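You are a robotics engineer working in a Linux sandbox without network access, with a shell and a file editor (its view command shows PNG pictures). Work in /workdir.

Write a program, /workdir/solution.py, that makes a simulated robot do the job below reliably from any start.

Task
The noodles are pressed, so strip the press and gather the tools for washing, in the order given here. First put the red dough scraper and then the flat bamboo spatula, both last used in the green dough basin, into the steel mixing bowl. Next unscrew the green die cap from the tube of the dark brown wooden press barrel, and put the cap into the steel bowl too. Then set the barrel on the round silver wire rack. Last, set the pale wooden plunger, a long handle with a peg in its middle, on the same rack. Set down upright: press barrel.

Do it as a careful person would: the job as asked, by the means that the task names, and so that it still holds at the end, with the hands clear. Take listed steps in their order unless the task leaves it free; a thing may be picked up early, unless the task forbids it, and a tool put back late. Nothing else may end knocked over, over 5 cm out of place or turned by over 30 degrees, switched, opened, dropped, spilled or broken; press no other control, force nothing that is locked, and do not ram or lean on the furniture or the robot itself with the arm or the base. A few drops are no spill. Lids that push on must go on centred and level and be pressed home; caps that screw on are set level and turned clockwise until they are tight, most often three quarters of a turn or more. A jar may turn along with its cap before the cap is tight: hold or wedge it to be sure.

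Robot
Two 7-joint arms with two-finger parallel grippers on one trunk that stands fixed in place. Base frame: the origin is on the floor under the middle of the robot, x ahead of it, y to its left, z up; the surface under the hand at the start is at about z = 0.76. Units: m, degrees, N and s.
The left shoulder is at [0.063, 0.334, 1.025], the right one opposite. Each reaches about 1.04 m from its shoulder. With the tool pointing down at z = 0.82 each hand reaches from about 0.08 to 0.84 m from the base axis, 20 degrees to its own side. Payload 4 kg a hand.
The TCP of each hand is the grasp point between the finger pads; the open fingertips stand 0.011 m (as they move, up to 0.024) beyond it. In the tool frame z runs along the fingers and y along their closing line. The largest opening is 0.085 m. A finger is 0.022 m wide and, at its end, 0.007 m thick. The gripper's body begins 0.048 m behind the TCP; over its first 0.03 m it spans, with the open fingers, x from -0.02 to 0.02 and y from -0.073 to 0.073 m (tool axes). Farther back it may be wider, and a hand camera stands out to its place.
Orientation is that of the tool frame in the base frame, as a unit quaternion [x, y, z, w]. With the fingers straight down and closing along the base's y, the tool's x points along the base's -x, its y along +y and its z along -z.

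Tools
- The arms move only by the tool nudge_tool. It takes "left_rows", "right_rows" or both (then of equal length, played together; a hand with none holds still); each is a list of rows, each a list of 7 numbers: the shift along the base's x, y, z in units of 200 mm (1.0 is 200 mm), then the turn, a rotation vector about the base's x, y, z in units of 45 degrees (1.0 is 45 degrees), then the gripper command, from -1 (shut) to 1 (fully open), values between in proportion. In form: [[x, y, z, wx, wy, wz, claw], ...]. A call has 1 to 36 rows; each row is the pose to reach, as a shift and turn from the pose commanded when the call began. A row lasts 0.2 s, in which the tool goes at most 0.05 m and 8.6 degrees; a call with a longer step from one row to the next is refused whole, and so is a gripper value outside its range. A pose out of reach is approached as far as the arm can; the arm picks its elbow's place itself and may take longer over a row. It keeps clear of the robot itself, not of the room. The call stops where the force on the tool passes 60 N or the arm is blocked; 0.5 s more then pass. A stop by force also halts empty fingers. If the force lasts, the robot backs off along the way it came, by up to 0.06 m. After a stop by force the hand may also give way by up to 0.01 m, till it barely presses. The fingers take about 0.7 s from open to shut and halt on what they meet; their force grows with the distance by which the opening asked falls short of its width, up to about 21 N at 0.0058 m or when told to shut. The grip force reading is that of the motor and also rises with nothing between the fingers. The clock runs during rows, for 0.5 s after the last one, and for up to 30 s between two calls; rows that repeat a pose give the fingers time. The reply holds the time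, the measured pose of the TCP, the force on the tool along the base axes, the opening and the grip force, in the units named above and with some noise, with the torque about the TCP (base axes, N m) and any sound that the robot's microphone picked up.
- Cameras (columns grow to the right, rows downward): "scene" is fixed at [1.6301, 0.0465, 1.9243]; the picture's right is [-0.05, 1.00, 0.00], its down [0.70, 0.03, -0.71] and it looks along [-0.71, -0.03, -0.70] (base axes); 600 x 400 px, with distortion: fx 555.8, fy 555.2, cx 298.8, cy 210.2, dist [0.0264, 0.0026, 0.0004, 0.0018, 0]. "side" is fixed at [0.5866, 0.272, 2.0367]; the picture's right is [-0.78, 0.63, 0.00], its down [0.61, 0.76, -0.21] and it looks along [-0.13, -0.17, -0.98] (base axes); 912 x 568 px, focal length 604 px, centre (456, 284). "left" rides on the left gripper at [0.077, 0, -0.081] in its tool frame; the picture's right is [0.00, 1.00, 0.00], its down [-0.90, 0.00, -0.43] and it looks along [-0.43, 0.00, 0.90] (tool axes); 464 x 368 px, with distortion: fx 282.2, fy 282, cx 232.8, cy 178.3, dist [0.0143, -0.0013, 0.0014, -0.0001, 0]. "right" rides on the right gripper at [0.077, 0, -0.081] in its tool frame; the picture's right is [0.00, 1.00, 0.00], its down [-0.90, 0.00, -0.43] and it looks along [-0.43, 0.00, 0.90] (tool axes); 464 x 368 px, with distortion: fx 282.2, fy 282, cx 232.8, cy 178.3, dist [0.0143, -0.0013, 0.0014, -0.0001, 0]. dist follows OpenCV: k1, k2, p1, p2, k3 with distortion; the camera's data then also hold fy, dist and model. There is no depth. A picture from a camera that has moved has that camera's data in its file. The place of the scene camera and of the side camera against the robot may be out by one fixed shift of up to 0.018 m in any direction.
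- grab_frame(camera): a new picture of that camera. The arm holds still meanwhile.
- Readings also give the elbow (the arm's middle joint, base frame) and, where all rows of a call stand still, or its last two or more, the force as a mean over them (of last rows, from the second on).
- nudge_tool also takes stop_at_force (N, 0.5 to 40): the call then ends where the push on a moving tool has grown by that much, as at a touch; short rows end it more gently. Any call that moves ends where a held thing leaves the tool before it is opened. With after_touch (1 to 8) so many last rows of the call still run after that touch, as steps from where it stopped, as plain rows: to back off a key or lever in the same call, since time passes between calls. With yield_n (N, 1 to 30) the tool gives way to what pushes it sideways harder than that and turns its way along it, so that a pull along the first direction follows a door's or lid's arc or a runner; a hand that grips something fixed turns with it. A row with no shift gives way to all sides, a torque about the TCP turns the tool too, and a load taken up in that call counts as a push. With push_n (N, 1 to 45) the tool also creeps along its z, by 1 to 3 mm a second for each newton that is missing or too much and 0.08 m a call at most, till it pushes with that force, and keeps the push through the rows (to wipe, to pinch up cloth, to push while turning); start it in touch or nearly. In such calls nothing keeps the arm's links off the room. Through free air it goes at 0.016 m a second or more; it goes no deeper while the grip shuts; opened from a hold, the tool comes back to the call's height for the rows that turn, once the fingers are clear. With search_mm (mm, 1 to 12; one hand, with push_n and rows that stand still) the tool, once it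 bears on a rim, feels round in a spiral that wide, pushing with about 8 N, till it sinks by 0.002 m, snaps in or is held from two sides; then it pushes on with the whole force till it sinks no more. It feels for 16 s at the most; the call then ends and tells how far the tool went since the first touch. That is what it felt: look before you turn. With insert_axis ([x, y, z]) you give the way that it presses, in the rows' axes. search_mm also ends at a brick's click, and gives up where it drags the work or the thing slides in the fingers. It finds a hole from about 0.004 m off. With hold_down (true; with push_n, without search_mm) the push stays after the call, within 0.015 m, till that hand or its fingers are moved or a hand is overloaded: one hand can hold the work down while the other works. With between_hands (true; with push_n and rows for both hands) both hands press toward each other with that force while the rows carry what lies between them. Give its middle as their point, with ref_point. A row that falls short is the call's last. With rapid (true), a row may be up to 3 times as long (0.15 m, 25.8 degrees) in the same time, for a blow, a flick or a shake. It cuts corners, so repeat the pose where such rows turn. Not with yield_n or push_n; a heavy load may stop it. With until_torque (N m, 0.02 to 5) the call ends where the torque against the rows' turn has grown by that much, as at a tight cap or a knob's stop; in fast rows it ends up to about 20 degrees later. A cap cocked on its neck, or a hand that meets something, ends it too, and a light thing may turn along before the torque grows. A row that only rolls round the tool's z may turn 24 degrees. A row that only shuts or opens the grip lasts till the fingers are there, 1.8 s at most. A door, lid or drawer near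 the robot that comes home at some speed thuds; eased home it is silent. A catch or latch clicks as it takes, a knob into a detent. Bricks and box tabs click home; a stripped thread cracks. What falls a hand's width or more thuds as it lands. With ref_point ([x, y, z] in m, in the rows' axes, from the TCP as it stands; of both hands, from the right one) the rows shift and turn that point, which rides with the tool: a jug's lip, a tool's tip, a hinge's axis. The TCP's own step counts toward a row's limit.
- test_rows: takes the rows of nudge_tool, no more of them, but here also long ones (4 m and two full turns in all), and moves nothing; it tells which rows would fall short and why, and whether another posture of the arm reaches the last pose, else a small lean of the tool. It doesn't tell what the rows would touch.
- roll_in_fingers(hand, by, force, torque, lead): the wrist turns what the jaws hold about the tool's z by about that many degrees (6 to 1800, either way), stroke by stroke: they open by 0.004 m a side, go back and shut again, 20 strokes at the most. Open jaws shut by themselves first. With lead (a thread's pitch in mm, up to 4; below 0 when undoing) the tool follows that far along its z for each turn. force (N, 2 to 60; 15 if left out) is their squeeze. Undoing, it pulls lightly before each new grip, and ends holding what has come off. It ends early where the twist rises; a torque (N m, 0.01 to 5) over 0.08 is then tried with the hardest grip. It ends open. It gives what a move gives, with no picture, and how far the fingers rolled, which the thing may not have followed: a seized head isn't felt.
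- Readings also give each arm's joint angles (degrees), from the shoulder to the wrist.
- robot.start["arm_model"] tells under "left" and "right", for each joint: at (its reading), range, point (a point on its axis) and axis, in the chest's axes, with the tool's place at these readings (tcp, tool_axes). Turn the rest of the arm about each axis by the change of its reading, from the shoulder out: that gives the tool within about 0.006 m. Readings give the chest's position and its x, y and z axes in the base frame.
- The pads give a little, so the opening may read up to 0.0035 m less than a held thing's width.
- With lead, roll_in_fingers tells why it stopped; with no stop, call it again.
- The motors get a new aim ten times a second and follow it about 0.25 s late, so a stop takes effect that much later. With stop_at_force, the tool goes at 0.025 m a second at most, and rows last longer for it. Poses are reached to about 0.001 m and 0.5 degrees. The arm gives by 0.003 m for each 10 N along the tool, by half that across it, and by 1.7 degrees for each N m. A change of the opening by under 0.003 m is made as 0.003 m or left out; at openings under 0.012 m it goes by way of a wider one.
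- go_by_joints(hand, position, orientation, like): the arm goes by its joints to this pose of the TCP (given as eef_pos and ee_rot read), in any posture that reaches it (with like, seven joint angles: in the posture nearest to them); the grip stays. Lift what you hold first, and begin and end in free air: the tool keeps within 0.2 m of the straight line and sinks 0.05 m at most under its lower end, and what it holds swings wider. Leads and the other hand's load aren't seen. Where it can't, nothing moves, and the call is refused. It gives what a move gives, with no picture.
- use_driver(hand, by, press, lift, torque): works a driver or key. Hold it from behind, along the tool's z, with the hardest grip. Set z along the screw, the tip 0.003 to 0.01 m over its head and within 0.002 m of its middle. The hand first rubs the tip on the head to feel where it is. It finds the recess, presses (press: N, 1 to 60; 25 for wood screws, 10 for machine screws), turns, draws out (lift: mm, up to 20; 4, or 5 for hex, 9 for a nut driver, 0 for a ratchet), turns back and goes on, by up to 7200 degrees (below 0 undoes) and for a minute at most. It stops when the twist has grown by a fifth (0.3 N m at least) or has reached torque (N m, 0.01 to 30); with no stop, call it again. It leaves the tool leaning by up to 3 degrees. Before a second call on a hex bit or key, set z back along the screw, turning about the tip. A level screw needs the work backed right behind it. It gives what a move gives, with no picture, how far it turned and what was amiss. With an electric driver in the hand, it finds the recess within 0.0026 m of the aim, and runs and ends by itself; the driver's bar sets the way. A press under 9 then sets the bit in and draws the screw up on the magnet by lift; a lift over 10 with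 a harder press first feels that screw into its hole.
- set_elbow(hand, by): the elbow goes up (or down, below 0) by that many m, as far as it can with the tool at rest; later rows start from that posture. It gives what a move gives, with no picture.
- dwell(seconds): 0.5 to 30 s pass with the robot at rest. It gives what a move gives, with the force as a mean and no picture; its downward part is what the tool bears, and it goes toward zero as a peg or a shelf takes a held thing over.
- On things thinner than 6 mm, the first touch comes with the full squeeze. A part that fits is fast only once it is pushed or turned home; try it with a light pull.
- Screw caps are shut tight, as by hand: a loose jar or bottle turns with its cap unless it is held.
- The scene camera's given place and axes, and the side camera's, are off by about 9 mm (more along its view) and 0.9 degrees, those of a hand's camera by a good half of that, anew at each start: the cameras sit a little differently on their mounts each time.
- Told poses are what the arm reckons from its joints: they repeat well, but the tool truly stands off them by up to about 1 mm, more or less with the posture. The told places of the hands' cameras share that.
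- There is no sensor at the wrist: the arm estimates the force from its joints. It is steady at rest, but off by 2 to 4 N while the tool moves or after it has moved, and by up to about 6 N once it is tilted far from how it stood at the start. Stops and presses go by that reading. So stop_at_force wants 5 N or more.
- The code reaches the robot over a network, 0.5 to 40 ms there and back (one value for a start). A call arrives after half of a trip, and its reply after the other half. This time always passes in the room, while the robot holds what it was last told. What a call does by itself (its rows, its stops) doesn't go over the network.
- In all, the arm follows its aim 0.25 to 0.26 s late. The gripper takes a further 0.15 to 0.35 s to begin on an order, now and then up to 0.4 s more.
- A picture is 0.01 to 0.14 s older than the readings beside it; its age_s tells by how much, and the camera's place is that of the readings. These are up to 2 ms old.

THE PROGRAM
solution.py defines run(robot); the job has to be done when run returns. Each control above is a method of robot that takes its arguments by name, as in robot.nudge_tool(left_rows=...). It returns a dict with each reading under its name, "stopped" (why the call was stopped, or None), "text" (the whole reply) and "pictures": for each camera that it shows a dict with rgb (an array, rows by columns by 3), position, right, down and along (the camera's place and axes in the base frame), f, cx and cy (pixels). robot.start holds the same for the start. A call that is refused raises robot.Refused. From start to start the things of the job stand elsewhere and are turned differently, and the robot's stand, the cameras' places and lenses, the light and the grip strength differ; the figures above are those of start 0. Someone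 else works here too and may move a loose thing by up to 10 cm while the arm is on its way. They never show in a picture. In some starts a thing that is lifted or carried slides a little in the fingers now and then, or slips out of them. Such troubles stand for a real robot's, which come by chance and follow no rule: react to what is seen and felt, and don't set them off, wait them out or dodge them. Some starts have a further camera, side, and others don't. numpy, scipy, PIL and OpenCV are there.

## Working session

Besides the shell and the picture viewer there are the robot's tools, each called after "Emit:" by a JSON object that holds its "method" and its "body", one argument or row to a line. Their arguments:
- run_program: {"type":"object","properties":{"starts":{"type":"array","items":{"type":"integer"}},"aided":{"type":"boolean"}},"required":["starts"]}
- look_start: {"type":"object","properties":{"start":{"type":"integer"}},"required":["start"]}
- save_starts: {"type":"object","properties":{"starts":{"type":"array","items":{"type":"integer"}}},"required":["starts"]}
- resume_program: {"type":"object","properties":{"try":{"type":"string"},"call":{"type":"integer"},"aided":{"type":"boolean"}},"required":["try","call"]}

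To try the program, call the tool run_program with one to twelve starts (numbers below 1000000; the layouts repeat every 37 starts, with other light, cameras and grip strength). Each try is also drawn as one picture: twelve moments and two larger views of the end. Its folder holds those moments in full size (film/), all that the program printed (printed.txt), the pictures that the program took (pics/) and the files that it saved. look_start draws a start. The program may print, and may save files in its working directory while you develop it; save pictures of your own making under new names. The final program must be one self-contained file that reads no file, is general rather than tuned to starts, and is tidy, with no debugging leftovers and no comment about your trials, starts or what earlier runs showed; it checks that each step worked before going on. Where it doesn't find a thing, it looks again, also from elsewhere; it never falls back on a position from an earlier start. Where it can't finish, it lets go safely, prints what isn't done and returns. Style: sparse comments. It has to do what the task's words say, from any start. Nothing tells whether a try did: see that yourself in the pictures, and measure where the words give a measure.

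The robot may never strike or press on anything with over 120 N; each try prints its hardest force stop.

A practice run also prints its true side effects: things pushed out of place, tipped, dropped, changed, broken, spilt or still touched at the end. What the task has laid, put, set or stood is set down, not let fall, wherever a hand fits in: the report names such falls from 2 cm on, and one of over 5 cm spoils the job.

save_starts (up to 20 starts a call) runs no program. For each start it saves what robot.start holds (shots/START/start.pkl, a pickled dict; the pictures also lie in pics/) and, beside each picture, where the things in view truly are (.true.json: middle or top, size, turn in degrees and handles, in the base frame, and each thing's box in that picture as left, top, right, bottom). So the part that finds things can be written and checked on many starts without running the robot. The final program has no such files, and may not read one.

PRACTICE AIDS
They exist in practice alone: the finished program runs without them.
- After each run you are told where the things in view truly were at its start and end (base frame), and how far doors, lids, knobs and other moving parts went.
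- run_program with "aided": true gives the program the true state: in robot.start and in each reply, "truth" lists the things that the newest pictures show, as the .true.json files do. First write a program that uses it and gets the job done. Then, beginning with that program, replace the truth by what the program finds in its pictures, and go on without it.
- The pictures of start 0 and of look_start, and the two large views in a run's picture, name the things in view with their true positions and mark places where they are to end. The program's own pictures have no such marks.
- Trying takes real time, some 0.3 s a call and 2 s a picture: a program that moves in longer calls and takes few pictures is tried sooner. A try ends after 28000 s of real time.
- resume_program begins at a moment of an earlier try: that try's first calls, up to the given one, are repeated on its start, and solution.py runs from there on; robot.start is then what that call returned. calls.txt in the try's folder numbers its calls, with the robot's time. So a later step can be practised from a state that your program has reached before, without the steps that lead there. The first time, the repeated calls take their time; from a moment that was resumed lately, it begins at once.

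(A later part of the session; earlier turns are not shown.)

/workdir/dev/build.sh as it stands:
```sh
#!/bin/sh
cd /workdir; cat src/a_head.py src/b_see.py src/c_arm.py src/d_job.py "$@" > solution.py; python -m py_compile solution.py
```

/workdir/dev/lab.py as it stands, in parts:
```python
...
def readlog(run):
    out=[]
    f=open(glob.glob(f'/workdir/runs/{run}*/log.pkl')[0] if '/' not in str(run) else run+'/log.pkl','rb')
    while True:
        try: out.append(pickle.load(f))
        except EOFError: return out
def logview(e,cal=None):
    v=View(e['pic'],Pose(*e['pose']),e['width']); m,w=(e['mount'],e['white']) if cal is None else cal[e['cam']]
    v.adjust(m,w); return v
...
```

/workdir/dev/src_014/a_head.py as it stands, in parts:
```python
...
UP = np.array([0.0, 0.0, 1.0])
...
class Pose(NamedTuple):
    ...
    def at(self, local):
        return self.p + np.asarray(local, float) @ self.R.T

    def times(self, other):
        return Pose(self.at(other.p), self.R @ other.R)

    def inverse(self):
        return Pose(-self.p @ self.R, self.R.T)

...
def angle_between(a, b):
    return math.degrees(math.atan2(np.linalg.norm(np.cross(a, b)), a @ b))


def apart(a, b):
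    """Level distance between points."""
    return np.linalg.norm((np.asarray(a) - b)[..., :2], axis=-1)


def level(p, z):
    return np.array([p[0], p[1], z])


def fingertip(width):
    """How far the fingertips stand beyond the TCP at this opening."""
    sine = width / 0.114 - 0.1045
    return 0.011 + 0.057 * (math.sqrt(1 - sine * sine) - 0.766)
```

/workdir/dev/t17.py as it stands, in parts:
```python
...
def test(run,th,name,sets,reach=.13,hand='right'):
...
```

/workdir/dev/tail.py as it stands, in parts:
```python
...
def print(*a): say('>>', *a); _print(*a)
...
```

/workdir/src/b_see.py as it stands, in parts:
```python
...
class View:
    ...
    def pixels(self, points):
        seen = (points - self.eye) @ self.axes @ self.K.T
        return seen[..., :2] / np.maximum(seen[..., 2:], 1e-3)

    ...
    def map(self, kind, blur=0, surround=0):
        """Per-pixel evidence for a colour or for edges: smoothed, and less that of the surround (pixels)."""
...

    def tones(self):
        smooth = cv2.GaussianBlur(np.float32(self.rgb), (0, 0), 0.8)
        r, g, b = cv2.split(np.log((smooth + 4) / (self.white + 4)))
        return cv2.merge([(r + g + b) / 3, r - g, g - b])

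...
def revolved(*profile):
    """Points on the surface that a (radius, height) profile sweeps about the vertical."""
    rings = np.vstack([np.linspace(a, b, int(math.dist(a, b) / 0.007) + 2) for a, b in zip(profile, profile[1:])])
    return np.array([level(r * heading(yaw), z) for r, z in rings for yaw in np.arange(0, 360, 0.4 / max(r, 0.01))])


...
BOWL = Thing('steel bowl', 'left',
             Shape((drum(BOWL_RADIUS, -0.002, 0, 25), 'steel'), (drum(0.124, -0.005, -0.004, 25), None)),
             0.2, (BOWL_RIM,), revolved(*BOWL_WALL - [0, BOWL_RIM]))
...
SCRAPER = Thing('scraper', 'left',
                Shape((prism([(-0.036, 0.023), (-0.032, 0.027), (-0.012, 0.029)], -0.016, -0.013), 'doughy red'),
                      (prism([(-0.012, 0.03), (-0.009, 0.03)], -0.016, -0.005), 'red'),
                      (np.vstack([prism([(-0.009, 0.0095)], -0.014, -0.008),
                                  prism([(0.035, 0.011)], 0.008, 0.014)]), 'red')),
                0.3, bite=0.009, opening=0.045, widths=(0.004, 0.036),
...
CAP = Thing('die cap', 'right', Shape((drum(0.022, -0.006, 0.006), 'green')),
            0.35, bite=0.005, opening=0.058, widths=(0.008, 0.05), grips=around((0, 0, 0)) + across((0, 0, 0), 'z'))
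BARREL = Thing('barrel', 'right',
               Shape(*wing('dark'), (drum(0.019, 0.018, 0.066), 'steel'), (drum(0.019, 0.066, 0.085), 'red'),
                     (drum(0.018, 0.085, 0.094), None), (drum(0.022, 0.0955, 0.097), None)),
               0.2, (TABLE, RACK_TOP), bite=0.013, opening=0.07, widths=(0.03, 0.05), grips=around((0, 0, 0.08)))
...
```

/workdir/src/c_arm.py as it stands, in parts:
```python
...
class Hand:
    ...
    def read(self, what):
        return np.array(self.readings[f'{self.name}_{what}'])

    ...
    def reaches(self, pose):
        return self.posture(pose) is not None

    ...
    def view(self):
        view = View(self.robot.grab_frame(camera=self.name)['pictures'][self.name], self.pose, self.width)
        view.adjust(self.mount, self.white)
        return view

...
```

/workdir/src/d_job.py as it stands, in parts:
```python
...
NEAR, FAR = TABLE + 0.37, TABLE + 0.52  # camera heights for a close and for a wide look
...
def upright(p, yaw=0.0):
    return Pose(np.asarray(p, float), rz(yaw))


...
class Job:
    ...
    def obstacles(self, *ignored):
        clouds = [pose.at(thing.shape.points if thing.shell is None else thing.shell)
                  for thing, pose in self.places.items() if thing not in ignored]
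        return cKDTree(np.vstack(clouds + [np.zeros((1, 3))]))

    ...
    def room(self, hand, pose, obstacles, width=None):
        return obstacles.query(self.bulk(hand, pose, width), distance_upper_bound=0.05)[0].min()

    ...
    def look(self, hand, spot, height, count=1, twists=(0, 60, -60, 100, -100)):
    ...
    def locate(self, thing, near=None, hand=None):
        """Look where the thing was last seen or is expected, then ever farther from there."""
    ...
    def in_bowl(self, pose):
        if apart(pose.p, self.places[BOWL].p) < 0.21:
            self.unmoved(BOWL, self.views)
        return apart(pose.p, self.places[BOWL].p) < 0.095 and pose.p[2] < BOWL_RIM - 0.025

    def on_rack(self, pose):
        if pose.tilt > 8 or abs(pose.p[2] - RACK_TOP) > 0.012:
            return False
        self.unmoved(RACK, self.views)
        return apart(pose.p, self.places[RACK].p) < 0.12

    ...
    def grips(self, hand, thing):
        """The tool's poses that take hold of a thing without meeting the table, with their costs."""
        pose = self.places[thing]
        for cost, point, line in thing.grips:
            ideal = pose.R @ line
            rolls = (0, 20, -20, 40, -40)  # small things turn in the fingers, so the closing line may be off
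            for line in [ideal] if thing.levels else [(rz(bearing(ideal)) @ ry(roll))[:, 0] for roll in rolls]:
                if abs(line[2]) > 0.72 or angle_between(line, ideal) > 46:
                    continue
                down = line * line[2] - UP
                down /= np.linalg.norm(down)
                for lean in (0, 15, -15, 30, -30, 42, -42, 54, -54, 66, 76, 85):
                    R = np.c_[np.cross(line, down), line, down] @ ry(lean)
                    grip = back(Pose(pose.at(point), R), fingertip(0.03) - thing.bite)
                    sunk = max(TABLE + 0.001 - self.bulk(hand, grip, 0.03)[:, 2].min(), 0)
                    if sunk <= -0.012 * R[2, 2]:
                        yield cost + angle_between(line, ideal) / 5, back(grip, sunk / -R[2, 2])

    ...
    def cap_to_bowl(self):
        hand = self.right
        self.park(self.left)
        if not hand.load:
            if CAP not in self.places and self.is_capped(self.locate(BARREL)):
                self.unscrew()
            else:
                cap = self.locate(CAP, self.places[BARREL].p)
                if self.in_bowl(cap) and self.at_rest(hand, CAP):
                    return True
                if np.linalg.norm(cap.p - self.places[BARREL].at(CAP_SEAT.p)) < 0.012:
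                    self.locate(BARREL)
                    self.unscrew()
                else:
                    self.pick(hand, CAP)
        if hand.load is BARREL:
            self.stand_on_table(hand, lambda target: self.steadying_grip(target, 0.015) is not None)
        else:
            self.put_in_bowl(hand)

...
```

```bash
cd /workdir; sed -i 's#yield cost + angle_between(line, ideal) / 5, back#yield cost + 0.8 * angle_between(line, ideal), back#' src/d_job.py; cat > dev/t22.py <<'E'
__name__='x'
exec(open('/workdir/dev/t17.py').read())
for run,ns in (('runs/014_start17',(93,95,97)),('runs/014_start15',(96,98,100)),('runs/014_start15',(102,104,106)),('runs/014_start15',(108,110,112)),('runs/014_start15',(114,116,118))):
    try: J,P=test(run,SCRAPER,'dough scraper',[ns],hand='left')
    except KeyError: continue
    h=J.left; O=J.obstacles(SCRAPER); own=cKDTree(P.at(SCRAPER.shape.points))
    for op in (.045,.035):
        r_=[(min(a:=J.room(h,g,O,op),b:=J.room(h,g,own,op)),a,b,c,g) for c,g in J.grips(h,SCRAPER)]
        r_.sort(key=lambda x:-x[0])
        for m,a,b,c,g in r_[:3]:
            loc=P.inverse().times(g); print('  ',op,'%.0f %.0f c%.0f'%(a*1000,b*1000,c),(loc.at([0,0,fingertip(.03)-.009])*1000).round(),loc.R[:,1].round(1),'slant %.0f'%angle_between(g.R[:,2],-UP),h.reaches(g))
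E
python dev/t22.py
```

```text
start17 scraper (93, 95, 97) q 0.44 [1. 1. 0.] tilt 68 70 no grip 0.7s 0.8s
   0.045 3 4 c24 [ 9. -0. -2.] [ 0.4  0.9 -0.3] slant 68 True
   0.045 3 6 c24 [ 9.  0. -2.] [ 0.4  0.9 -0.3] slant 77 False
   0.045 3 11 c28 [26.  0.  6.] [ 0.1  1.  -0.1] slant 48 True
   0.035 5 5 c26 [-22. -24. -13.] [ 1.  -0.1 -0.1] slant 72 True
   0.035 4 7 c28 [26.  0.  6.] [-0.1 -1.   0.1] slant 63 True
   0.035 4 7 c28 [26.  0.  6.] [ 0.1  1.  -0.1] slant 63 True
start15 scraper (96, 98, 100) q 0.35 [-14.  -1.  -5.] tilt 63 83 no grip 0.5s 0.7s
   0.045 4 10 c5 [ 9.  0. -2.] [-0.1 -0.1  1. ] slant 25 True
   0.045 4 9 c31 [26.  0.  6.] [0.2 0.1 1. ] slant 40 True
   0.045 4 9 c31 [26.  0.  6.] [-0.2 -0.1 -1. ] slant 40 True
   0.035 3 3 c32 [26.  0.  6.] [0.2 1.  0.1] slant 63 False
   0.035 3 3 c32 [26.  0.  6.] [-0.2 -1.  -0.1] slant 63 False
   0.035 3 6 c24 [26.  0.  6.] [-0.1  1.  -0. ] slant 56 False
start15 scraper (102, 104, 106) q 0.42 [ 1.  1. -3.] tilt 71 83 no grip 0.5s 0.8s
   0.045 4 7 c25 [-22. -24. -13.] [ 1.  -0.1 -0. ] slant 86 True
   0.045 3 6 c25 [-22. -24. -13.] [ 1.  -0.1 -0. ] slant 79 True
   0.045 3 11 c28 [26. -0.  6.] [ 0.2  1.  -0.1] slant 42 True
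   0.035 4 5 c25 [-22. -24. -13.] [ 1.  -0.1 -0. ] slant 72 False
   0.035 3 4 c25 [-22. -24. -13.] [ 1.  -0.1 -0. ] slant 79 True
   0.035 3 3 c47 [-22.  24. -13.] [0.8 0.5 0.2] slant 0 True
start15 scraper (108, 110, 112) q 0.37 [ 1. -7. -4.] tilt 125 83 no grip 0.5s 0.7s
   0.045 4 5 c38 [-22.  24. -13.] [0.9 0.3 0.2] slant 55 True
   0.045 4 5 c38 [-22.  24. -13.] [-0.9 -0.3 -0.2] slant 55 True
   0.045 4 4 c8 [ 9. -0. -2.] [-0.1  1.  -0.1] slant 55 True
   0.035 4 4 c44 [26. -0.  6.] [-0.2  0.9 -0.4] slant 46 False
   0.035 4 4 c44 [26. -0.  6.] [ 0.2 -0.9  0.4] slant 46 False
   0.035 3 3 c8 [ 9.  0. -2.] [-0.1  1.  -0.1] slant 63 False
```

```bash
cd /workdir; cat > dev/t23.py <<'E'
__name__='x'
exec(open('/workdir/dev/t17.py').read())
def share(v,b):
    floor=upright(level(b,.885)).at(revolved((0,-.11),(.065,-.11)))
    u,w=np.float32(v.pixels(floor).T[...,None])
    return np.mean(cv2.remap(v.map('green'),u,w,cv2.INTER_LINEAR)>0)
neg=[];pos=[]
for run in sorted(glob.glob('runs/01[0-4]_*')):
    a=[];b=[]
    for e in readlog(run):
        T=e['truth']
        if e['white'] is None or 'locate' not in e['tag'] or 'steel mixing bowl' not in T or 'die cap' not in T: continue
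        bowl=np.array(T['steel mixing bowl']['centre']); v=logview(e)
        u=v.pixels(level(bowl,.77))
        if not(80<u[0]<380 and 50<u[1]<250) or v.eye[2]>1.2: continue
        (b if apart(T['die cap']['centre'],bowl)<.09 else a).append(share(v,bowl))
    print(run[5:],'neg max %.3f'%max(a,default=0),'pos min %.3f'%min(b,default=9),end=' | ')
E
python dev/t23.py
```

```text
010_start11 neg max 0.000 pos min 0.080 | 010_start14 neg max 0.000 pos min 0.107 | 010_start26 neg max 0.000 pos min 0.089 | 010_start32 neg max 0.000 pos min 0.041 | 010_start34 neg max 0.000 pos min 0.101 | 010_start35 neg max 0.000 pos min 0.098 | 011_start10 neg max 0.000 pos min 0.000 | 011_start12 neg max 0.000 pos min 0.062 | 011_start13 neg max 0.000 pos min 0.059 | 011_start16 neg max 0.000 pos min 0.065 | 011_start18 neg max 0.000 pos min 0.000 | 011_start21 neg max 0.000 pos min 0.065 | 011_start24 neg max 0.000 pos min 0.053 | 011_start29 neg max 0.000 pos min 0.086 | 011_start30 neg max 0.000 pos min 0.077 | 011_start32 neg max 0.000 pos min 0.092 | 011_start5 neg max 0.000 pos min 0.071 | 011_start8 neg max 0.000 pos min 0.056 | 012_start10 neg max 0.000 pos min 9.000 | 012_start12 neg max 0.000 pos min 0.000 | 012_start17 neg max 0.000 pos min 0.086 | 012_start20 neg max 0.000 pos min 0.071 | 012_start21 neg max 0.000 pos min 9.000 | 012_start27 neg max 0.000 pos min 0.000 | 012_start3 neg max 0.000 pos min 0.089 | 012_start7 neg max 0.000 pos min 0.074 | 013_start10 neg max 0.030 pos min 0.077 | 013_start12 neg max 0.000 pos min 0.089 | 013_start17 neg max 0.000 pos min 0.083 | 013_start21 neg max 0.000 pos min 0.092 | 013_start3 neg max 0.000 pos min 0.071 | 013_start7 neg max 0.038 pos min 0.083 | 014_start15 neg max 0.000 pos min 0.009 | 014_start17 neg max 0.000 pos min 0.083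 | 014_start19 neg max 0.000 pos min 0.030 | 014_start22 neg max 0.000 pos min 0.092 | 014_start23 neg max 0.033 pos min 0.095 | 014_start25 neg max 0.065 pos min 0.092 | 014_start6 neg max 0.030 pos min 0.095 | 014_start9 neg max 0.000 pos min 0.083 | 
```

```bash
cd /workdir; python - <<'E'
s=open('src/d_job.py').read()
s=s.replace('''    def on_rack(self, pose):''','''    def cap_shows_in_bowl(self):
        """Whether there is green on the bowl's floor, where the tools may hide most of the cap."""
        floor = self.places[BOWL].at(revolved((0, -0.11), (0.065, -0.11)))
        return any(np.mean(view.sample('green', floor) > 0) > 0.015 for view in self.look(self.right, floor[0], NEAR, 3))

    def on_rack(self, pose):''')
s=s.replace('''                cap = self.locate(CAP, self.places[BARREL].p)
                if self.in_bowl(cap)''','''                try:
                    cap = self.locate(CAP, self.places[BARREL].p)
                except Trouble:
                    if self.cap_shows_in_bowl():
                        return True
                    raise
                if self.in_bowl(cap)''')
open('src/d_job.py','w').write(s)
s=open('src/b_see.py').read()
s=s.replace('''    def tones(self):''','''    def sample(self, kind, points):
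        u, v = np.float32(self.pixels(points).T[..., None])
        return cv2.remap(self.map(kind), u, v, cv2.INTER_LINEAR)

    def tones(self):''')
open('src/b_see.py','w').write(s)
E
python dev/t21.py | tail -12 | cut -c1-250; awk 'length>120{print FILENAME": "FNR": "length}' src/*.py; dev/build.sh dev/tail.py
```

```text
start15 scraper (34, 36, 38) q 0.60 [-1.  3.  2.] tilt 4 0 slant 0 askew 4 cam 0.00 0.6s 0.5s
    pt [ 9  0 -2] line [-0.  1. -0.] slant 0 room 30 (0.5s) | pt [26  0  6] line [-0.  1. -0.] slant 0 room 44 (0.5s) | pt [ 9  0 -2] line [-0.  1. -0.] slant 0 room 30 (0.5s)
start12 spatula (67, 69, 71) q 0.42 [-1.  5. -0.] tilt 7 7 slant 15 askew 19 cam 0.26 0.5s 0.6s
    pt [0 0 0] line [0.  1.  0.1] slant 15 room 19 (0.5s) | pt [0 0 0] line [-0.  -1.  -0.1] slant 15 room 14 (0.5s) | pt [0 0 0] line [-0.  -0.9 -0.5] slant 25 room 20 (0.6s) | pt [0 0 0] line [0.  1.  0.1] slant 15 room 19 (0.6s)
start30 spatula (67, 69, 71) q 0.47 [-0. -1. -1.] tilt 2 7 slant 30 askew 31 cam 0.50 0.5s 0.6s
    pt [0 0 0] line [0. 1. 0.] slant 30 room 15 (0.6s) | pt [0 0 0] line [-0.  -0.9 -0.4] slant 20 room 20 (0.6s) | pt [0 0 0] line [0.  0.9 0.4] slant 20 room 20 (0.6s) | pt [40  0  0] line [0. 1. 0.] slant 15 room 12 (0.6s)
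_start5 spatula (67, 69, 71) q 0.44 [-2. -2. -2.] tilt 7 7 slant 0 askew 7 cam 0.00 0.5s 0.5s
    pt [0 0 0] line [0.  1.  0.1] slant 0 room 16 (0.5s) | pt [0 0 0] line [-0.  -1.  -0.1] slant 0 room 16 (0.5s) | pt [40  0  0] line [-0.  -1.  -0.1] slant 0 room 15 (0.5s) | pt [40  0  0] line [0.  1.  0.1] slant 0 room 15 (0.5s)
start25 spatula (129, 131, 133) q 0.22 [ 0.  1. -3.] tilt 5 0 no grip 0.5s 0.1s
    none
start25 die cap (439, 441, 443) q 0.84 [-0. -0.  1.] tilt 9 0 slant 15 askew 24 cam 0.26 0.8s 0.3s
    pt [-1  0  2] line [ 0.3 -1.  -0. ] slant 15 room 10 (0.3s) | pt [-1  0  2] line [-0.5  0.9 -0. ] slant 15 room 19 (0.3s) | pt [0 0 2] line [-0.7 -0.7 -0.2] slant 15 room 15 (0.3s)
src/d_job.py: 207: 121
```

Emit:
{"method": "run_program", "body": {
  "starts": [101,102,103,104,105,106,107,108,109,110,111,112],
  "aided": false
}}

```text
start 101: the program ran to its end; ended at 362 s after 210 calls; force stops 0; side effects: none; picture: runs/015_start101/film.png
truly, at the start (base frame, m): dough scraper middle [0.58, 0.438, 0.86], turned -142.0 degrees; steel mixing bowl middle [0.49, 0.05, 0.822], turned -90.0 degrees; bamboo spatula middle [0.407, 0.361, 0.855], turned 99.0 degrees; noodle press barrel middle [0.544, -0.218, 0.807], turned 1.0 degrees; die cap middle [0.544, -0.218, 0.851], turned 1.0 degrees; steaming rack top [0.573, -0.529, 0.81], turned -16.0 degrees; noodle press plunger middle [0.94, -0.168, 0.817], turned -3.0 degrees; dough basin middle [0.5, 0.393, 0.835], turned -90.0 degrees; cassava dough middle [0.497, 0.386, 0.809]
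truly, at the end (base frame, m): dough scraper middle [0.512, 0.052, 0.773], turned 87.0 degrees; steel mixing bowl middle [0.491, 0.047, 0.822], turned -90.0 degrees; bamboo spatula middle [0.491, 0.041, 0.804], turned -91.0 degrees; noodle press barrel middle [0.533, -0.571, 0.857], turned -40.0 degrees; die cap middle [0.459, 0.046, 0.77], turned 168.0 degrees; steaming rack top [0.573, -0.529, 0.81], turned -16.0 degrees; noodle press plunger middle [0.61, -0.491, 0.867], turned -39.0 degrees; dough basin middle [0.5, 0.393, 0.835], turned -90.0 degrees; cassava dough middle [0.497, 0.386, 0.809]; steaming rack middle [0.573, -0.529, 0.786], turned -16.0 degrees
All done.
calls 210 end; cpu 35 s

start 102: the program ran to its end; ended at 330 s after 183 calls; force stops 0; side effects: none; picture: runs/015_start102/film.png
truly, at the start (base frame, m): dough scraper middle [0.53, 0.488, 0.86], turned -142.0 degrees; steel mixing bowl middle [0.44, 0.1, 0.822], turned -90.0 degrees; bamboo spatula middle [0.357, 0.411, 0.855], turned 99.0 degrees; noodle press barrel middle [0.533, -0.244, 0.807], turned -5.0 degrees; die cap middle [0.533, -0.244, 0.851], turned -5.0 degrees; steaming rack top [0.497, -0.52, 0.81], turned 176.0 degrees; noodle press plunger middle [0.871, -0.245, 0.817], turned -5.0 degrees
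truly, at the end (base frame, m): dough scraper middle [0.459, 0.108, 0.773], turned 88.0 degrees; steel mixing bowl middle [0.44, 0.1, 0.822], turned -90.0 degrees; bamboo spatula middle [0.458, 0.099, 0.806], turned 88.0 degrees; noodle press barrel middle [0.454, -0.559, 0.857], turned -40.0 degrees; die cap middle [0.407, 0.101, 0.775], turned 153.0 degrees; steaming rack top [0.497, -0.52, 0.81], turned 176.0 degrees; noodle press plunger middle [0.536, -0.48, 0.867], turned -41.0 degrees; dough basin middle [0.45, 0.443, 0.835], turned -90.0 degrees; cassava dough middle [0.447, 0.436, 0.809]; steaming rack middle [0.497, -0.52, 0.786], turned 176.0 degrees
All done.
calls 183 end; cpu 31 s

start 103: the program ran to its end; ended at 376 s after 205 calls; force stops 0; side effects: none; picture: runs/015_start103/film.png
truly, at the start (base frame, m): dough scraper middle [0.43, 0.588, 0.86], turned -142.0 degrees; steel mixing bowl middle [0.34, 0.2, 0.822], turned -90.0 degrees; bamboo spatula middle [0.257, 0.511, 0.855], turned 99.0 degrees; noodle press barrel middle [0.491, -0.089, 0.807], turned -28.0 degrees; die cap middle [0.491, -0.089, 0.851], turned -28.0 degrees; steaming rack top [0.443, -0.431, 0.81], turned -86.0 degrees; noodle press plunger middle [0.905, -0.096, 0.817], turned -70.0 degrees
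truly, at the end (base frame, m): dough scraper middle [0.358, 0.203, 0.773], turned 88.0 degrees; steel mixing bowl middle [0.34, 0.2, 0.822], turned -90.0 degrees; bamboo spatula middle [0.358, 0.2, 0.806], turned 88.0 degrees; noodle press barrel middle [0.4, -0.47, 0.857], turned -60.0 degrees; die cap middle [0.308, 0.208, 0.77], turned 108.0 degrees; steaming rack top [0.443, -0.431, 0.81], turned -86.0 degrees; noodle press plunger middle [0.481, -0.391, 0.867], turned -60.0 degrees; dough basin middle [0.35, 0.543, 0.835], turned -90.0 degrees; cassava dough middle [0.347, 0.536, 0.809]; steaming rack middle [0.443, -0.431, 0.786], turned -86.0 degrees; raw noodle nest middle [0.457, -0.728, 0.77]
All done.
calls 205 end; cpu 34 s

start 104: the program ran to its end; ended at 386 s after 209 calls; force stops 0; side effects: none; picture: runs/015_start104/film.png
truly, at the start (base frame, m): dough scraper middle [0.43, 0.488, 0.86], turned -142.0 degrees; steel mixing bowl middle [0.34, 0.1, 0.822], turned -90.0 degrees; bamboo spatula middle [0.257, 0.411, 0.855], turned 99.0 degrees; noodle press barrel middle [0.47, -0.182, 0.807], turned 165.0 degrees; die cap middle [0.47, -0.182, 0.851], turned 165.0 degrees; steaming rack top [0.438, -0.513, 0.81], turned -166.0 degrees; noodle press plunger middle [0.878, -0.019, 0.817], turned -71.0 degrees; steaming rack middle [0.438, -0.513, 0.786], turned -166.0 degrees
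truly, at the end (base frame, m): dough scraper middle [0.359, 0.109, 0.773], turned 89.0 degrees; steel mixing bowl middle [0.34, 0.1, 0.822], turned -90.0 degrees; bamboo spatula middle [0.357, 0.103, 0.806], turned 88.0 degrees; noodle press barrel middle [0.398, -0.554, 0.857], turned 119.0 degrees; die cap middle [0.307, 0.1, 0.77], turned -35.0 degrees; steaming rack top [0.438, -0.513, 0.81], turned -166.0 degrees; noodle press plunger middle [0.481, -0.477, 0.867], turned -60.0 degrees; dough basin middle [0.35, 0.443, 0.835], turned -90.0 degrees; steaming rack middle [0.438, -0.513, 0.786], turned -166.0 degrees; cassava dough middle [0.347, 0.436, 0.809]
All done.
calls 209 end; cpu 33 s

start 105: the program ran to its end; ended at 434 s after 255 calls; force stops 0; side effects: none; picture: runs/015_start105/film.png
truly, at the start (base frame, m): dough scraper middle [0.529, 0.488, 0.86], turned -142.0 degrees; steel mixing bowl middle [0.44, 0.1, 0.822], turned -90.0 degrees; bamboo spatula middle [0.357, 0.411, 0.855], turned 99.0 degrees; noodle press barrel middle [0.533, -0.241, 0.807], turned -164.0 degrees; die cap middle [0.533, -0.241, 0.851], turned -164.0 degrees; steaming rack top [0.47, -0.542, 0.81], turned -7.0 degrees; noodle press plunger middle [0.974, -0.185, 0.817], turned -33.0 degrees
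truly, at the end (base frame, m): dough scraper middle [0.458, 0.105, 0.773], turned 89.0 degrees; steel mixing bowl middle [0.44, 0.1, 0.822], turned -90.0 degrees; bamboo spatula middle [0.456, 0.099, 0.806], turned -91.0 degrees; noodle press barrel middle [0.43, -0.583, 0.857], turned 141.0 degrees; die cap middle [0.408, 0.109, 0.77], turned -42.0 degrees; steaming rack top [0.47, -0.542, 0.81], turned -7.0 degrees; noodle press plunger middle [0.509, -0.501, 0.867], turned -40.0 degrees; dough basin middle [0.45, 0.443, 0.835], turned -90.0 degrees; cassava dough middle [0.446, 0.436, 0.809]; steaming rack middle [0.47, -0.542, 0.786], turned -7.0 degrees
Trying again: the barrel may have moved
Trying again: the barrel slipped out
All done.
calls 255 end; cpu 44 s

start 106: the program ran to its end; ended at 360 s after 205 calls; force stops 0; side effects: none; picture: runs/015_start106/film.png
truly, at the start (base frame, m): dough scraper middle [0.63, 0.538, 0.86], turned -142.0 degrees; steel mixing bowl middle [0.54, 0.15, 0.822], turned -90.0 degrees; bamboo spatula middle [0.457, 0.461, 0.855], turned 99.0 degrees; noodle press barrel middle [0.6, -0.13, 0.807], turned 0.0 degrees; die cap middle [0.6, -0.13, 0.851], turned 0.0 degrees; steaming rack top [0.689, -0.412, 0.81], turned -13.0 degrees; noodle press plunger middle [0.996, -0.03, 0.817], turned -167.0 degrees
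truly, at the end (base frame, m): dough scraper middle [0.557, 0.145, 0.773], turned -92.0 degrees; steel mixing bowl middle [0.54, 0.15, 0.822], turned -90.0 degrees; bamboo spatula middle [0.557, 0.149, 0.806], turned 88.0 degrees; noodle press barrel middle [0.686, -0.475, 0.857], turned 20.0 degrees; die cap middle [0.512, 0.132, 0.77], turned -171.0 degrees; steaming rack top [0.689, -0.412, 0.81], turned -13.0 degrees; noodle press plunger middle [0.708, -0.374, 0.867], turned -160.0 degrees; dough basin middle [0.55, 0.493, 0.835], turned -90.0 degrees; cassava dough middle [0.547, 0.486, 0.809]
All done.
calls 205 end; cpu 34 s

start 107: the program ran to its end; ended at 365 s after 204 calls; force stops 0; side effects: none; picture: runs/015_start107/film.png
truly, at the start (base frame, m): dough scraper middle [0.53, 0.488, 0.86], turned -142.0 degrees; steel mixing bowl middle [0.44, 0.1, 0.822], turned -90.0 degrees; bamboo spatula middle [0.357, 0.411, 0.855], turned 99.0 degrees; noodle press barrel middle [0.538, -0.159, 0.807], turned 7.0 degrees; die cap middle [0.538, -0.159, 0.851], turned 7.0 degrees; steaming rack top [0.546, -0.467, 0.81], turned 82.0 degrees; noodle press plunger middle [0.981, -0.072, 0.817], turned -137.0 degrees; dough basin middle [0.45, 0.443, 0.835], turned -90.0 degrees; cassava dough middle [0.447, 0.436, 0.809]
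truly, at the end (base frame, m): dough scraper middle [0.463, 0.105, 0.773], turned 89.0 degrees; steel mixing bowl middle [0.44, 0.1, 0.822], turned -90.0 degrees; bamboo spatula middle [0.439, 0.102, 0.804], turned -95.0 degrees; noodle press barrel middle [0.509, -0.508, 0.857], turned -40.0 degrees; die cap middle [0.407, 0.099, 0.77], turned 176.0 degrees; steaming rack top [0.546, -0.467, 0.81], turned 82.0 degrees; noodle press plunger middle [0.587, -0.427, 0.867], turned 140.0 degrees; dough basin middle [0.45, 0.443, 0.835], turned -90.0 degrees; cassava dough middle [0.447, 0.436, 0.809]; steaming rack middle [0.546, -0.467, 0.786], turned 82.0 degrees
All done.
calls 204 end; cpu 33 s

start 108: the program ran to its end; ended at 434 s after 240 calls; force stops 0; side effects: none; picture: runs/015_start108/film.png
truly, at the start (base frame, m): dough scraper middle [0.43, 0.388, 0.86], turned -142.0 degrees; steel mixing bowl middle [0.34, 0.0, 0.822], turned -90.0 degrees; bamboo spatula middle [0.257, 0.311, 0.855], turned 99.0 degrees; noodle press barrel middle [0.4, -0.28, 0.807], turned 0.0 degrees; die cap middle [0.4, -0.28, 0.851], turned 0.0 degrees; steaming rack top [0.443, -0.588, 0.81], turned 13.0 degrees; noodle press plunger middle [0.803, -0.254, 0.817], turned 166.0 degrees; steaming rack middle [0.443, -0.588, 0.786], turned 13.0 degrees
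truly, at the end (base frame, m): dough scraper middle [0.359, 0.006, 0.773], turned 89.0 degrees; steel mixing bowl middle [0.34, 0.001, 0.822], turned -90.0 degrees; bamboo spatula middle [0.354, 0.002, 0.809], turned -93.0 degrees; noodle press barrel middle [0.404, -0.63, 0.857], turned -60.0 degrees; die cap middle [0.309, 0.009, 0.77], turned 126.0 degrees; steaming rack top [0.443, -0.588, 0.81], turned 13.0 degrees; noodle press plunger middle [0.485, -0.548, 0.867], turned 120.0 degrees; steaming rack middle [0.443, -0.588, 0.786], turned 13.0 degrees; dough basin middle [0.35, 0.343, 0.835], turned -90.0 degrees; cassava dough middle [0.346, 0.336, 0.809]
Trying again: the spatula may have moved
Trying again: the fingers missed the spatula
All done.
calls 240 end; cpu 38 s

start 109: the program ran to its end; ended at 343 s after 183 calls; force stops 0; side effects: none; picture: runs/015_start109/film.png
truly, at the start (base frame, m): dough scraper middle [0.48, 0.538, 0.86], turned -142.0 degrees; steel mixing bowl middle [0.39, 0.15, 0.822], turned -90.0 degrees; bamboo spatula middle [0.307, 0.461, 0.855], turned 99.0 degrees; noodle press barrel middle [0.528, -0.114, 0.807], turned 3.0 degrees; die cap middle [0.528, -0.114, 0.851], turned 3.0 degrees; steaming rack top [0.438, -0.457, 0.81], turned 106.0 degrees; noodle press plunger middle [0.754, 0.026, 0.817], turned -84.0 degrees; dough basin middle [0.4, 0.493, 0.835], turned -90.0 degrees; cassava dough middle [0.397, 0.486, 0.809]; steaming rack middle [0.438, -0.457, 0.786], turned 106.0 degrees
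truly, at the end (base frame, m): dough scraper middle [0.408, 0.156, 0.773], turned 89.0 degrees; steel mixing bowl middle [0.39, 0.15, 0.822], turned -90.0 degrees; bamboo spatula middle [0.408, 0.152, 0.806], turned -92.0 degrees; noodle press barrel middle [0.395, -0.495, 0.857], turned -43.0 degrees; die cap middle [0.358, 0.16, 0.77], turned 140.0 degrees; steaming rack top [0.438, -0.457, 0.81], turned 106.0 degrees; noodle press plunger middle [0.478, -0.416, 0.867], turned -40.0 degrees; dough basin middle [0.4, 0.493, 0.835], turned -90.0 degrees; cassava dough middle [0.397, 0.486, 0.809]; steaming rack middle [0.438, -0.457, 0.786], turned 106.0 degrees
All done.
calls 183 end; cpu 31 s

start 110: the program ran to its end; ended at 391 s after 219 calls; force stops 0; side effects: none; picture: runs/015_start110/film.png
truly, at the start (base frame, m): dough scraper middle [0.48, 0.538, 0.86], turned -142.0 degrees; steel mixing bowl middle [0.39, 0.15, 0.822], turned -90.0 degrees; bamboo spatula middle [0.307, 0.461, 0.855], turned 99.0 degrees; noodle press barrel middle [0.524, -0.149, 0.807], turned 2.0 degrees; die cap middle [0.524, -0.149, 0.851], turned 2.0 degrees; steaming rack top [0.591, -0.483, 0.81], turned 87.0 degrees; noodle press plunger middle [0.946, -0.014, 0.817], turned -113.0 degrees
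truly, at the end (base frame, m): dough scraper middle [0.409, 0.155, 0.773], turned 89.0 degrees; steel mixing bowl middle [0.39, 0.15, 0.822], turned -90.0 degrees; bamboo spatula middle [0.407, 0.149, 0.806], turned -91.0 degrees; noodle press barrel middle [0.549, -0.52, 0.857], turned -40.0 degrees; die cap middle [0.357, 0.151, 0.77], turned 154.0 degrees; steaming rack top [0.591, -0.483, 0.81], turned 87.0 degrees; noodle press plunger middle [0.629, -0.439, 0.867], turned 140.0 degrees; dough basin middle [0.4, 0.493, 0.835], turned -90.0 degrees; cassava dough middle [0.397, 0.486, 0.809]; steaming rack middle [0.591, -0.483, 0.786], turned 87.0 degrees
Trying again: the barrel may have moved
All done.
calls 219 end; cpu 36 s

start 111: the program ran to its end; ended at 396 s after 229 calls; force stops 0; side effects: none; picture: runs/015_start111/film.png
truly, at the start (base frame, m): dough scraper middle [0.48, 0.538, 0.86], turned -142.0 degrees; steel mixing bowl middle [0.39, 0.15, 0.822], turned -90.0 degrees; bamboo spatula middle [0.307, 0.461, 0.855], turned 99.0 degrees; noodle press barrel middle [0.487, -0.154, 0.807], turned -154.0 degrees; die cap middle [0.487, -0.154, 0.851], turned -154.0 degrees; steaming rack top [0.55, -0.45, 0.81], turned -90.0 degrees; noodle press plunger middle [0.935, -0.013, 0.817], turned -118.0 degrees
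truly, at the end (base frame, m): dough scraper middle [0.407, 0.155, 0.773], turned 89.0 degrees; steel mixing bowl middle [0.39, 0.15, 0.822], turned -90.0 degrees; bamboo spatula middle [0.407, 0.149, 0.806], turned 88.0 degrees; noodle press barrel middle [0.509, -0.489, 0.857], turned 140.0 degrees; die cap middle [0.357, 0.159, 0.77], turned 18.0 degrees; steaming rack top [0.55, -0.45, 0.81], turned -90.0 degrees; noodle press plunger middle [0.59, -0.41, 0.867], turned 140.0 degrees; dough basin middle [0.4, 0.493, 0.835], turned -90.0 degrees; cassava dough middle [0.397, 0.486, 0.809]; steaming rack middle [0.55, -0.45, 0.786], turned -90.0 degrees
All done.
calls 229 end; cpu 39 s

start 112: the program ran to its end; ended at 346 s after 199 calls; force stops 0; side effects: none; picture: runs/015_start112/film.png
truly, at the start (base frame, m): dough scraper middle [0.58, 0.438, 0.86], turned -142.0 degrees; steel mixing bowl middle [0.49, 0.05, 0.822], turned -90.0 degrees; bamboo spatula middle [0.407, 0.361, 0.855], turned 99.0 degrees; noodle press barrel middle [0.55, -0.23, 0.807], turned 0.0 degrees; die cap middle [0.55, -0.23, 0.851], turned 0.0 degrees; steaming rack top [0.657, -0.567, 0.81], turned -107.0 degrees; noodle press plunger middle [0.878, -0.088, 0.817], turned 57.0 degrees
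truly, at the end (base frame, m): dough scraper middle [0.507, 0.054, 0.773], turned 88.0 degrees; steel mixing bowl middle [0.49, 0.05, 0.822], turned -90.0 degrees; bamboo spatula middle [0.502, 0.049, 0.805], turned -92.0 degrees; noodle press barrel middle [0.634, -0.628, 0.857], turned 0.0 degrees; die cap middle [0.459, 0.058, 0.77], turned 156.0 degrees; steaming rack top [0.657, -0.567, 0.81], turned -107.0 degrees; noodle press plunger middle [0.67, -0.523, 0.867], turned -4.0 degrees; dough basin middle [0.5, 0.393, 0.835], turned -90.0 degrees; cassava dough middle [0.497, 0.386, 0.809]; steaming rack middle [0.657, -0.567, 0.786], turned -107.0 degrees
Trying again: the barrel may have moved
All done.
calls 199 end; cpu 34 s
```

```bash
cd /workdir
cp -r src dev/src_015; sed -n '/see die cap/,$p' runs/015_start105/debug.txt | cut -c1-170; for s in 110 112; do grep -B3 -A5 "may have" runs/015_start$s/debug.txt | cut -c1-150; done; grep -B4 -A12 "spatula may have" runs/015_start108/debug.txt | cut -c1-150; cat runs/015_*/debug.txt | grep '!!' | cut -c1-170
```

```text
[152 276s] see die cap q 0.78 at [0.408 0.108 0.771] yaw -34 tilt 20
[155 284s] see rack q 0.46 at [ 0.468 -0.541  0.81 ] yaw -56 tilt 0
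[159 290s] see barrel q 0.57 at [ 0.531 -0.239  0.76 ] yaw 166 tilt 0
[163 297s]   CHECK FAILED barrel q 0.43 diff 54 at [ 0.564 -0.279  0.76 ] yaw -12 tilt 0
[163 297s] >> Trying again: the barrel may have moved
[167 302s] see rack q 0.49 at [ 0.468 -0.542  0.81 ] yaw -178 tilt 0
[171 307s] see barrel q 0.60 at [ 0.574 -0.293  0.76 ] yaw 170 tilt 0
[175 314s]   check barrel q 0.48 diff 2 at [ 0.576 -0.293  0.76 ] yaw -10 tilt 0
[178 320s]   shut right z 0.8500 slant 0 w 0.0381 [  5  39   2  88  -2  53 -12] off [0. 0. 0.]
[179 321s] !! stopped nudge_tool stopped in row 3 (right hand): the held thing left the tool; the commanded pose is now the measured one
[180 322s] >> Trying again: the barrel slipped out
[185 329s] see rack q 0.49 at [ 0.468 -0.541  0.81 ] yaw 179 tilt 0
[189 335s] see barrel q 0.58 at [ 0.576 -0.301  0.76 ] yaw 172 tilt 0
[193 341s]   check barrel q 0.48 diff 2 at [ 0.574 -0.301  0.76 ] yaw -8 tilt 0
[196 347s]   shut right z 0.8512 slant 0 w 0.0381 [  4  39   2  88  -1  53 -11] off [0. 0. 0.]
[200 354s]   touch z 0.9071 goal 0.9012 F [0.  0.7 0.1] w 0.0381
[207 361s] see barrel q 0.60 at [ 0.431 -0.583  0.81 ] yaw -39 tilt 0
[209 366s] see rack q 0.44 at [ 0.468 -0.541  0.81 ] yaw -178 tilt 0
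[213 372s] see plunger q 0.50 at [ 0.973 -0.184  0.76 ] yaw 147 tilt 0
[217 380s]   check plunger q 0.43 diff 2 at [ 0.971 -0.184  0.76 ] yaw -33 tilt 0
[219 381s]   check plunger q 0.41 diff 0 at [ 0.971 -0.184  0.76 ] yaw -33 tilt 0
[222 387s]   shut right z 0.8614 slant 54 w 0.0280 [ 24  78  28  28  14  34 -54] off [0. 0. 0.]
[226 393s]   touch z 0.8612 goal 0.8614 F [-0.7  3.   0.7] w 0.0280
[231 401s] see rack q 0.42 at [ 0.469 -0.541  0.81 ] yaw -56 tilt 0
[235 406s] see plunger q 0.61 at [ 0.673 -0.185  0.76 ] yaw 162 tilt 0
[239 412s]   check plunger q 0.51 diff 2 at [ 0.675 -0.184  0.76 ] yaw -18 tilt 0
[242 418s]   shut right z 0.8659 slant 0 w 0.0285 [ 27  55  33  57 -27  74 -16] off [0. 0. 0.]
[246 425s]   touch z 0.9161 goal 0.9159 F [0.5 3.7 1.3] w 0.0285
[254 431s] see plunger q 0.58 at [ 0.508 -0.501  0.81 ] yaw 140 tilt 0
[254 431s] >> All done.
[255 434s] >> calls 255 end; cpu 44 s
[136 263s] see rack q 0.55 at [ 0.589 -0.483  0.81 ] yaw -82 tilt 0
[140 269s] see barrel q 0.55 at [ 0.524 -0.15   0.76 ] yaw -177 tilt 0
[144 275s]   CHECK FAILED barrel q 0.49 diff 37 at [ 0.541 -0.115  0.76 ] yaw -177 tilt 0
[144 275s] >> Trying again: the barrel may have moved
[148 280s] see rack q 0.56 at [ 0.59  -0.482  0.81 ] yaw -81 tilt 0
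[152 286s] see barrel q 0.44 at [ 0.557 -0.085  0.76 ] yaw -176 tilt 0
[156 293s]   check barrel q 0.42 diff 6 at [ 0.562 -0.085  0.76 ] yaw 3 tilt 0
[158 294s]   check barrel q 0.43 diff 0 at [ 0.562 -0.085  0.76 ] yaw 3 tilt 0
[161 300s]   shut right z 0.8500 slant 0 w 0.0380 [ 26  44   0  79   0  57 -22] off [0. 0. 0.]
[139 264s] see barrel q 0.55 at [ 0.548 -0.231  0.76 ] yaw -179 tilt 0
[143 270s]   check barrel q 0.49 diff 7 at [ 0.554 -0.227  0.76 ] yaw 0 tilt 0
[145 271s]   CHECK FAILED barrel q 0.49 diff 53 at [ 0.551 -0.174  0.76 ] yaw -180 tilt 0
[145 271s] >> Trying again: the barrel may have moved
[149 276s] see rack q 0.51 at [ 0.657 -0.568  0.81 ] yaw 97 tilt 0
[153 280s] see barrel q 0.52 at [ 0.551 -0.173  0.76 ] yaw -179 tilt 0
[157 286s]   check barrel q 0.47 diff 2 at [ 0.552 -0.173  0.76 ] yaw -0 tilt 0
[160 291s]   shut right z 0.8511 slant 0 w 0.0380 [ 26  40  14  88 -11  54  -8] off [0. 0. 0.]
[164 299s]   touch z 0.9012 goal 0.9011 F [-0.3 -0.5  4.5] w 0.0380
[69 124s] !! jump left [0.32 0.26 1.03] [  15.    2.  -14.  109.   14.   77. -127.]
[69 124s]   elbow left [ -82.  -15.  -92.  108.   -1.   75. -103.] [  15.    2.  -14.  109.   14.   77. -127.]
[72 125s] see spatula q 0.39 at [0.254 0.325 0.855] yaw 99 tilt 163
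[76 134s]   CHECK FAILED spatula q 0.43 diff 21 at [0.257 0.304 0.855] yaw 98 tilt 163
[76 134s] >> Trying again: the spatula may have moved
[84 144s] see spatula q 0.45 at [0.256 0.313 0.853] yaw 99 tilt 163
[88 152s]   check spatula q 0.45 diff 2 at [0.255 0.312 0.853] yaw 99 tilt 163
[92 158s]   touch z 0.8778 goal 0.8680 F [0.6 1.5 2.8] w 0.0400
[94 161s]   shut left z 0.8768 slant 20 w 0.0000 [ 32  20  41 128 -16  57 102] off [0. 0. 0.]
[94 161s] >> Trying again: the fingers missed the spatula
[103 173s] see spatula q 0.34 at [0.23  0.301 0.868] yaw 108 tilt 73
[107 181s]   check spatula q 0.41 diff 14 at [0.223 0.312 0.868] yaw 110 tilt 73
[109 182s]   check spatula q 0.44 diff 1 at [0.223 0.312 0.868] yaw 110 tilt 73
[111 186s]   touch z 0.8835 goal 0.8802 F [2.2 1.1 2.2] w 0.0403
[113 188s]   shut left z 0.8843 slant 40 w 0.0049 [ 15  33  42 123 -23  76 104] off [0. 0. 0.]
[120 202s]   touch z 0.8172 goal 0.8320 F [-0.2 -0.7  2.4] w 0.0049
[129 215s] see spatula q 0.43 at [0.353 0.001 0.809] yaw -93 tilt 77
[58 100s] !! jump left [0.29 0.17 1.03] [ 40. -13.  -0. 122.   5.  56. -18.]
[60 104s] !! jump left [0.39 0.07 1.03] [38. 22. -0. 83.  0. 83.  0.]
[179 321s] !! stopped nudge_tool stopped in row 3 (right hand): the held thing left the tool; the commanded pose is now the measured one
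[38 75s] !! jump left [0.45 0.39 1.04] [-10.  17.  -1.  88.   0.  82.   0.]
[69 124s] !! jump left [0.32 0.26 1.03] [  15.    2.  -14.  109.   14.   77. -127.]
[60 104s] !! jump left [0.45 0.13 1.03] [26. 24. -1. 79.  1. 84.  0.]
[60 101s] !! jump left [0.45 0.13 1.03] [27. 24.  0. 79. -0. 84.  1.]
```

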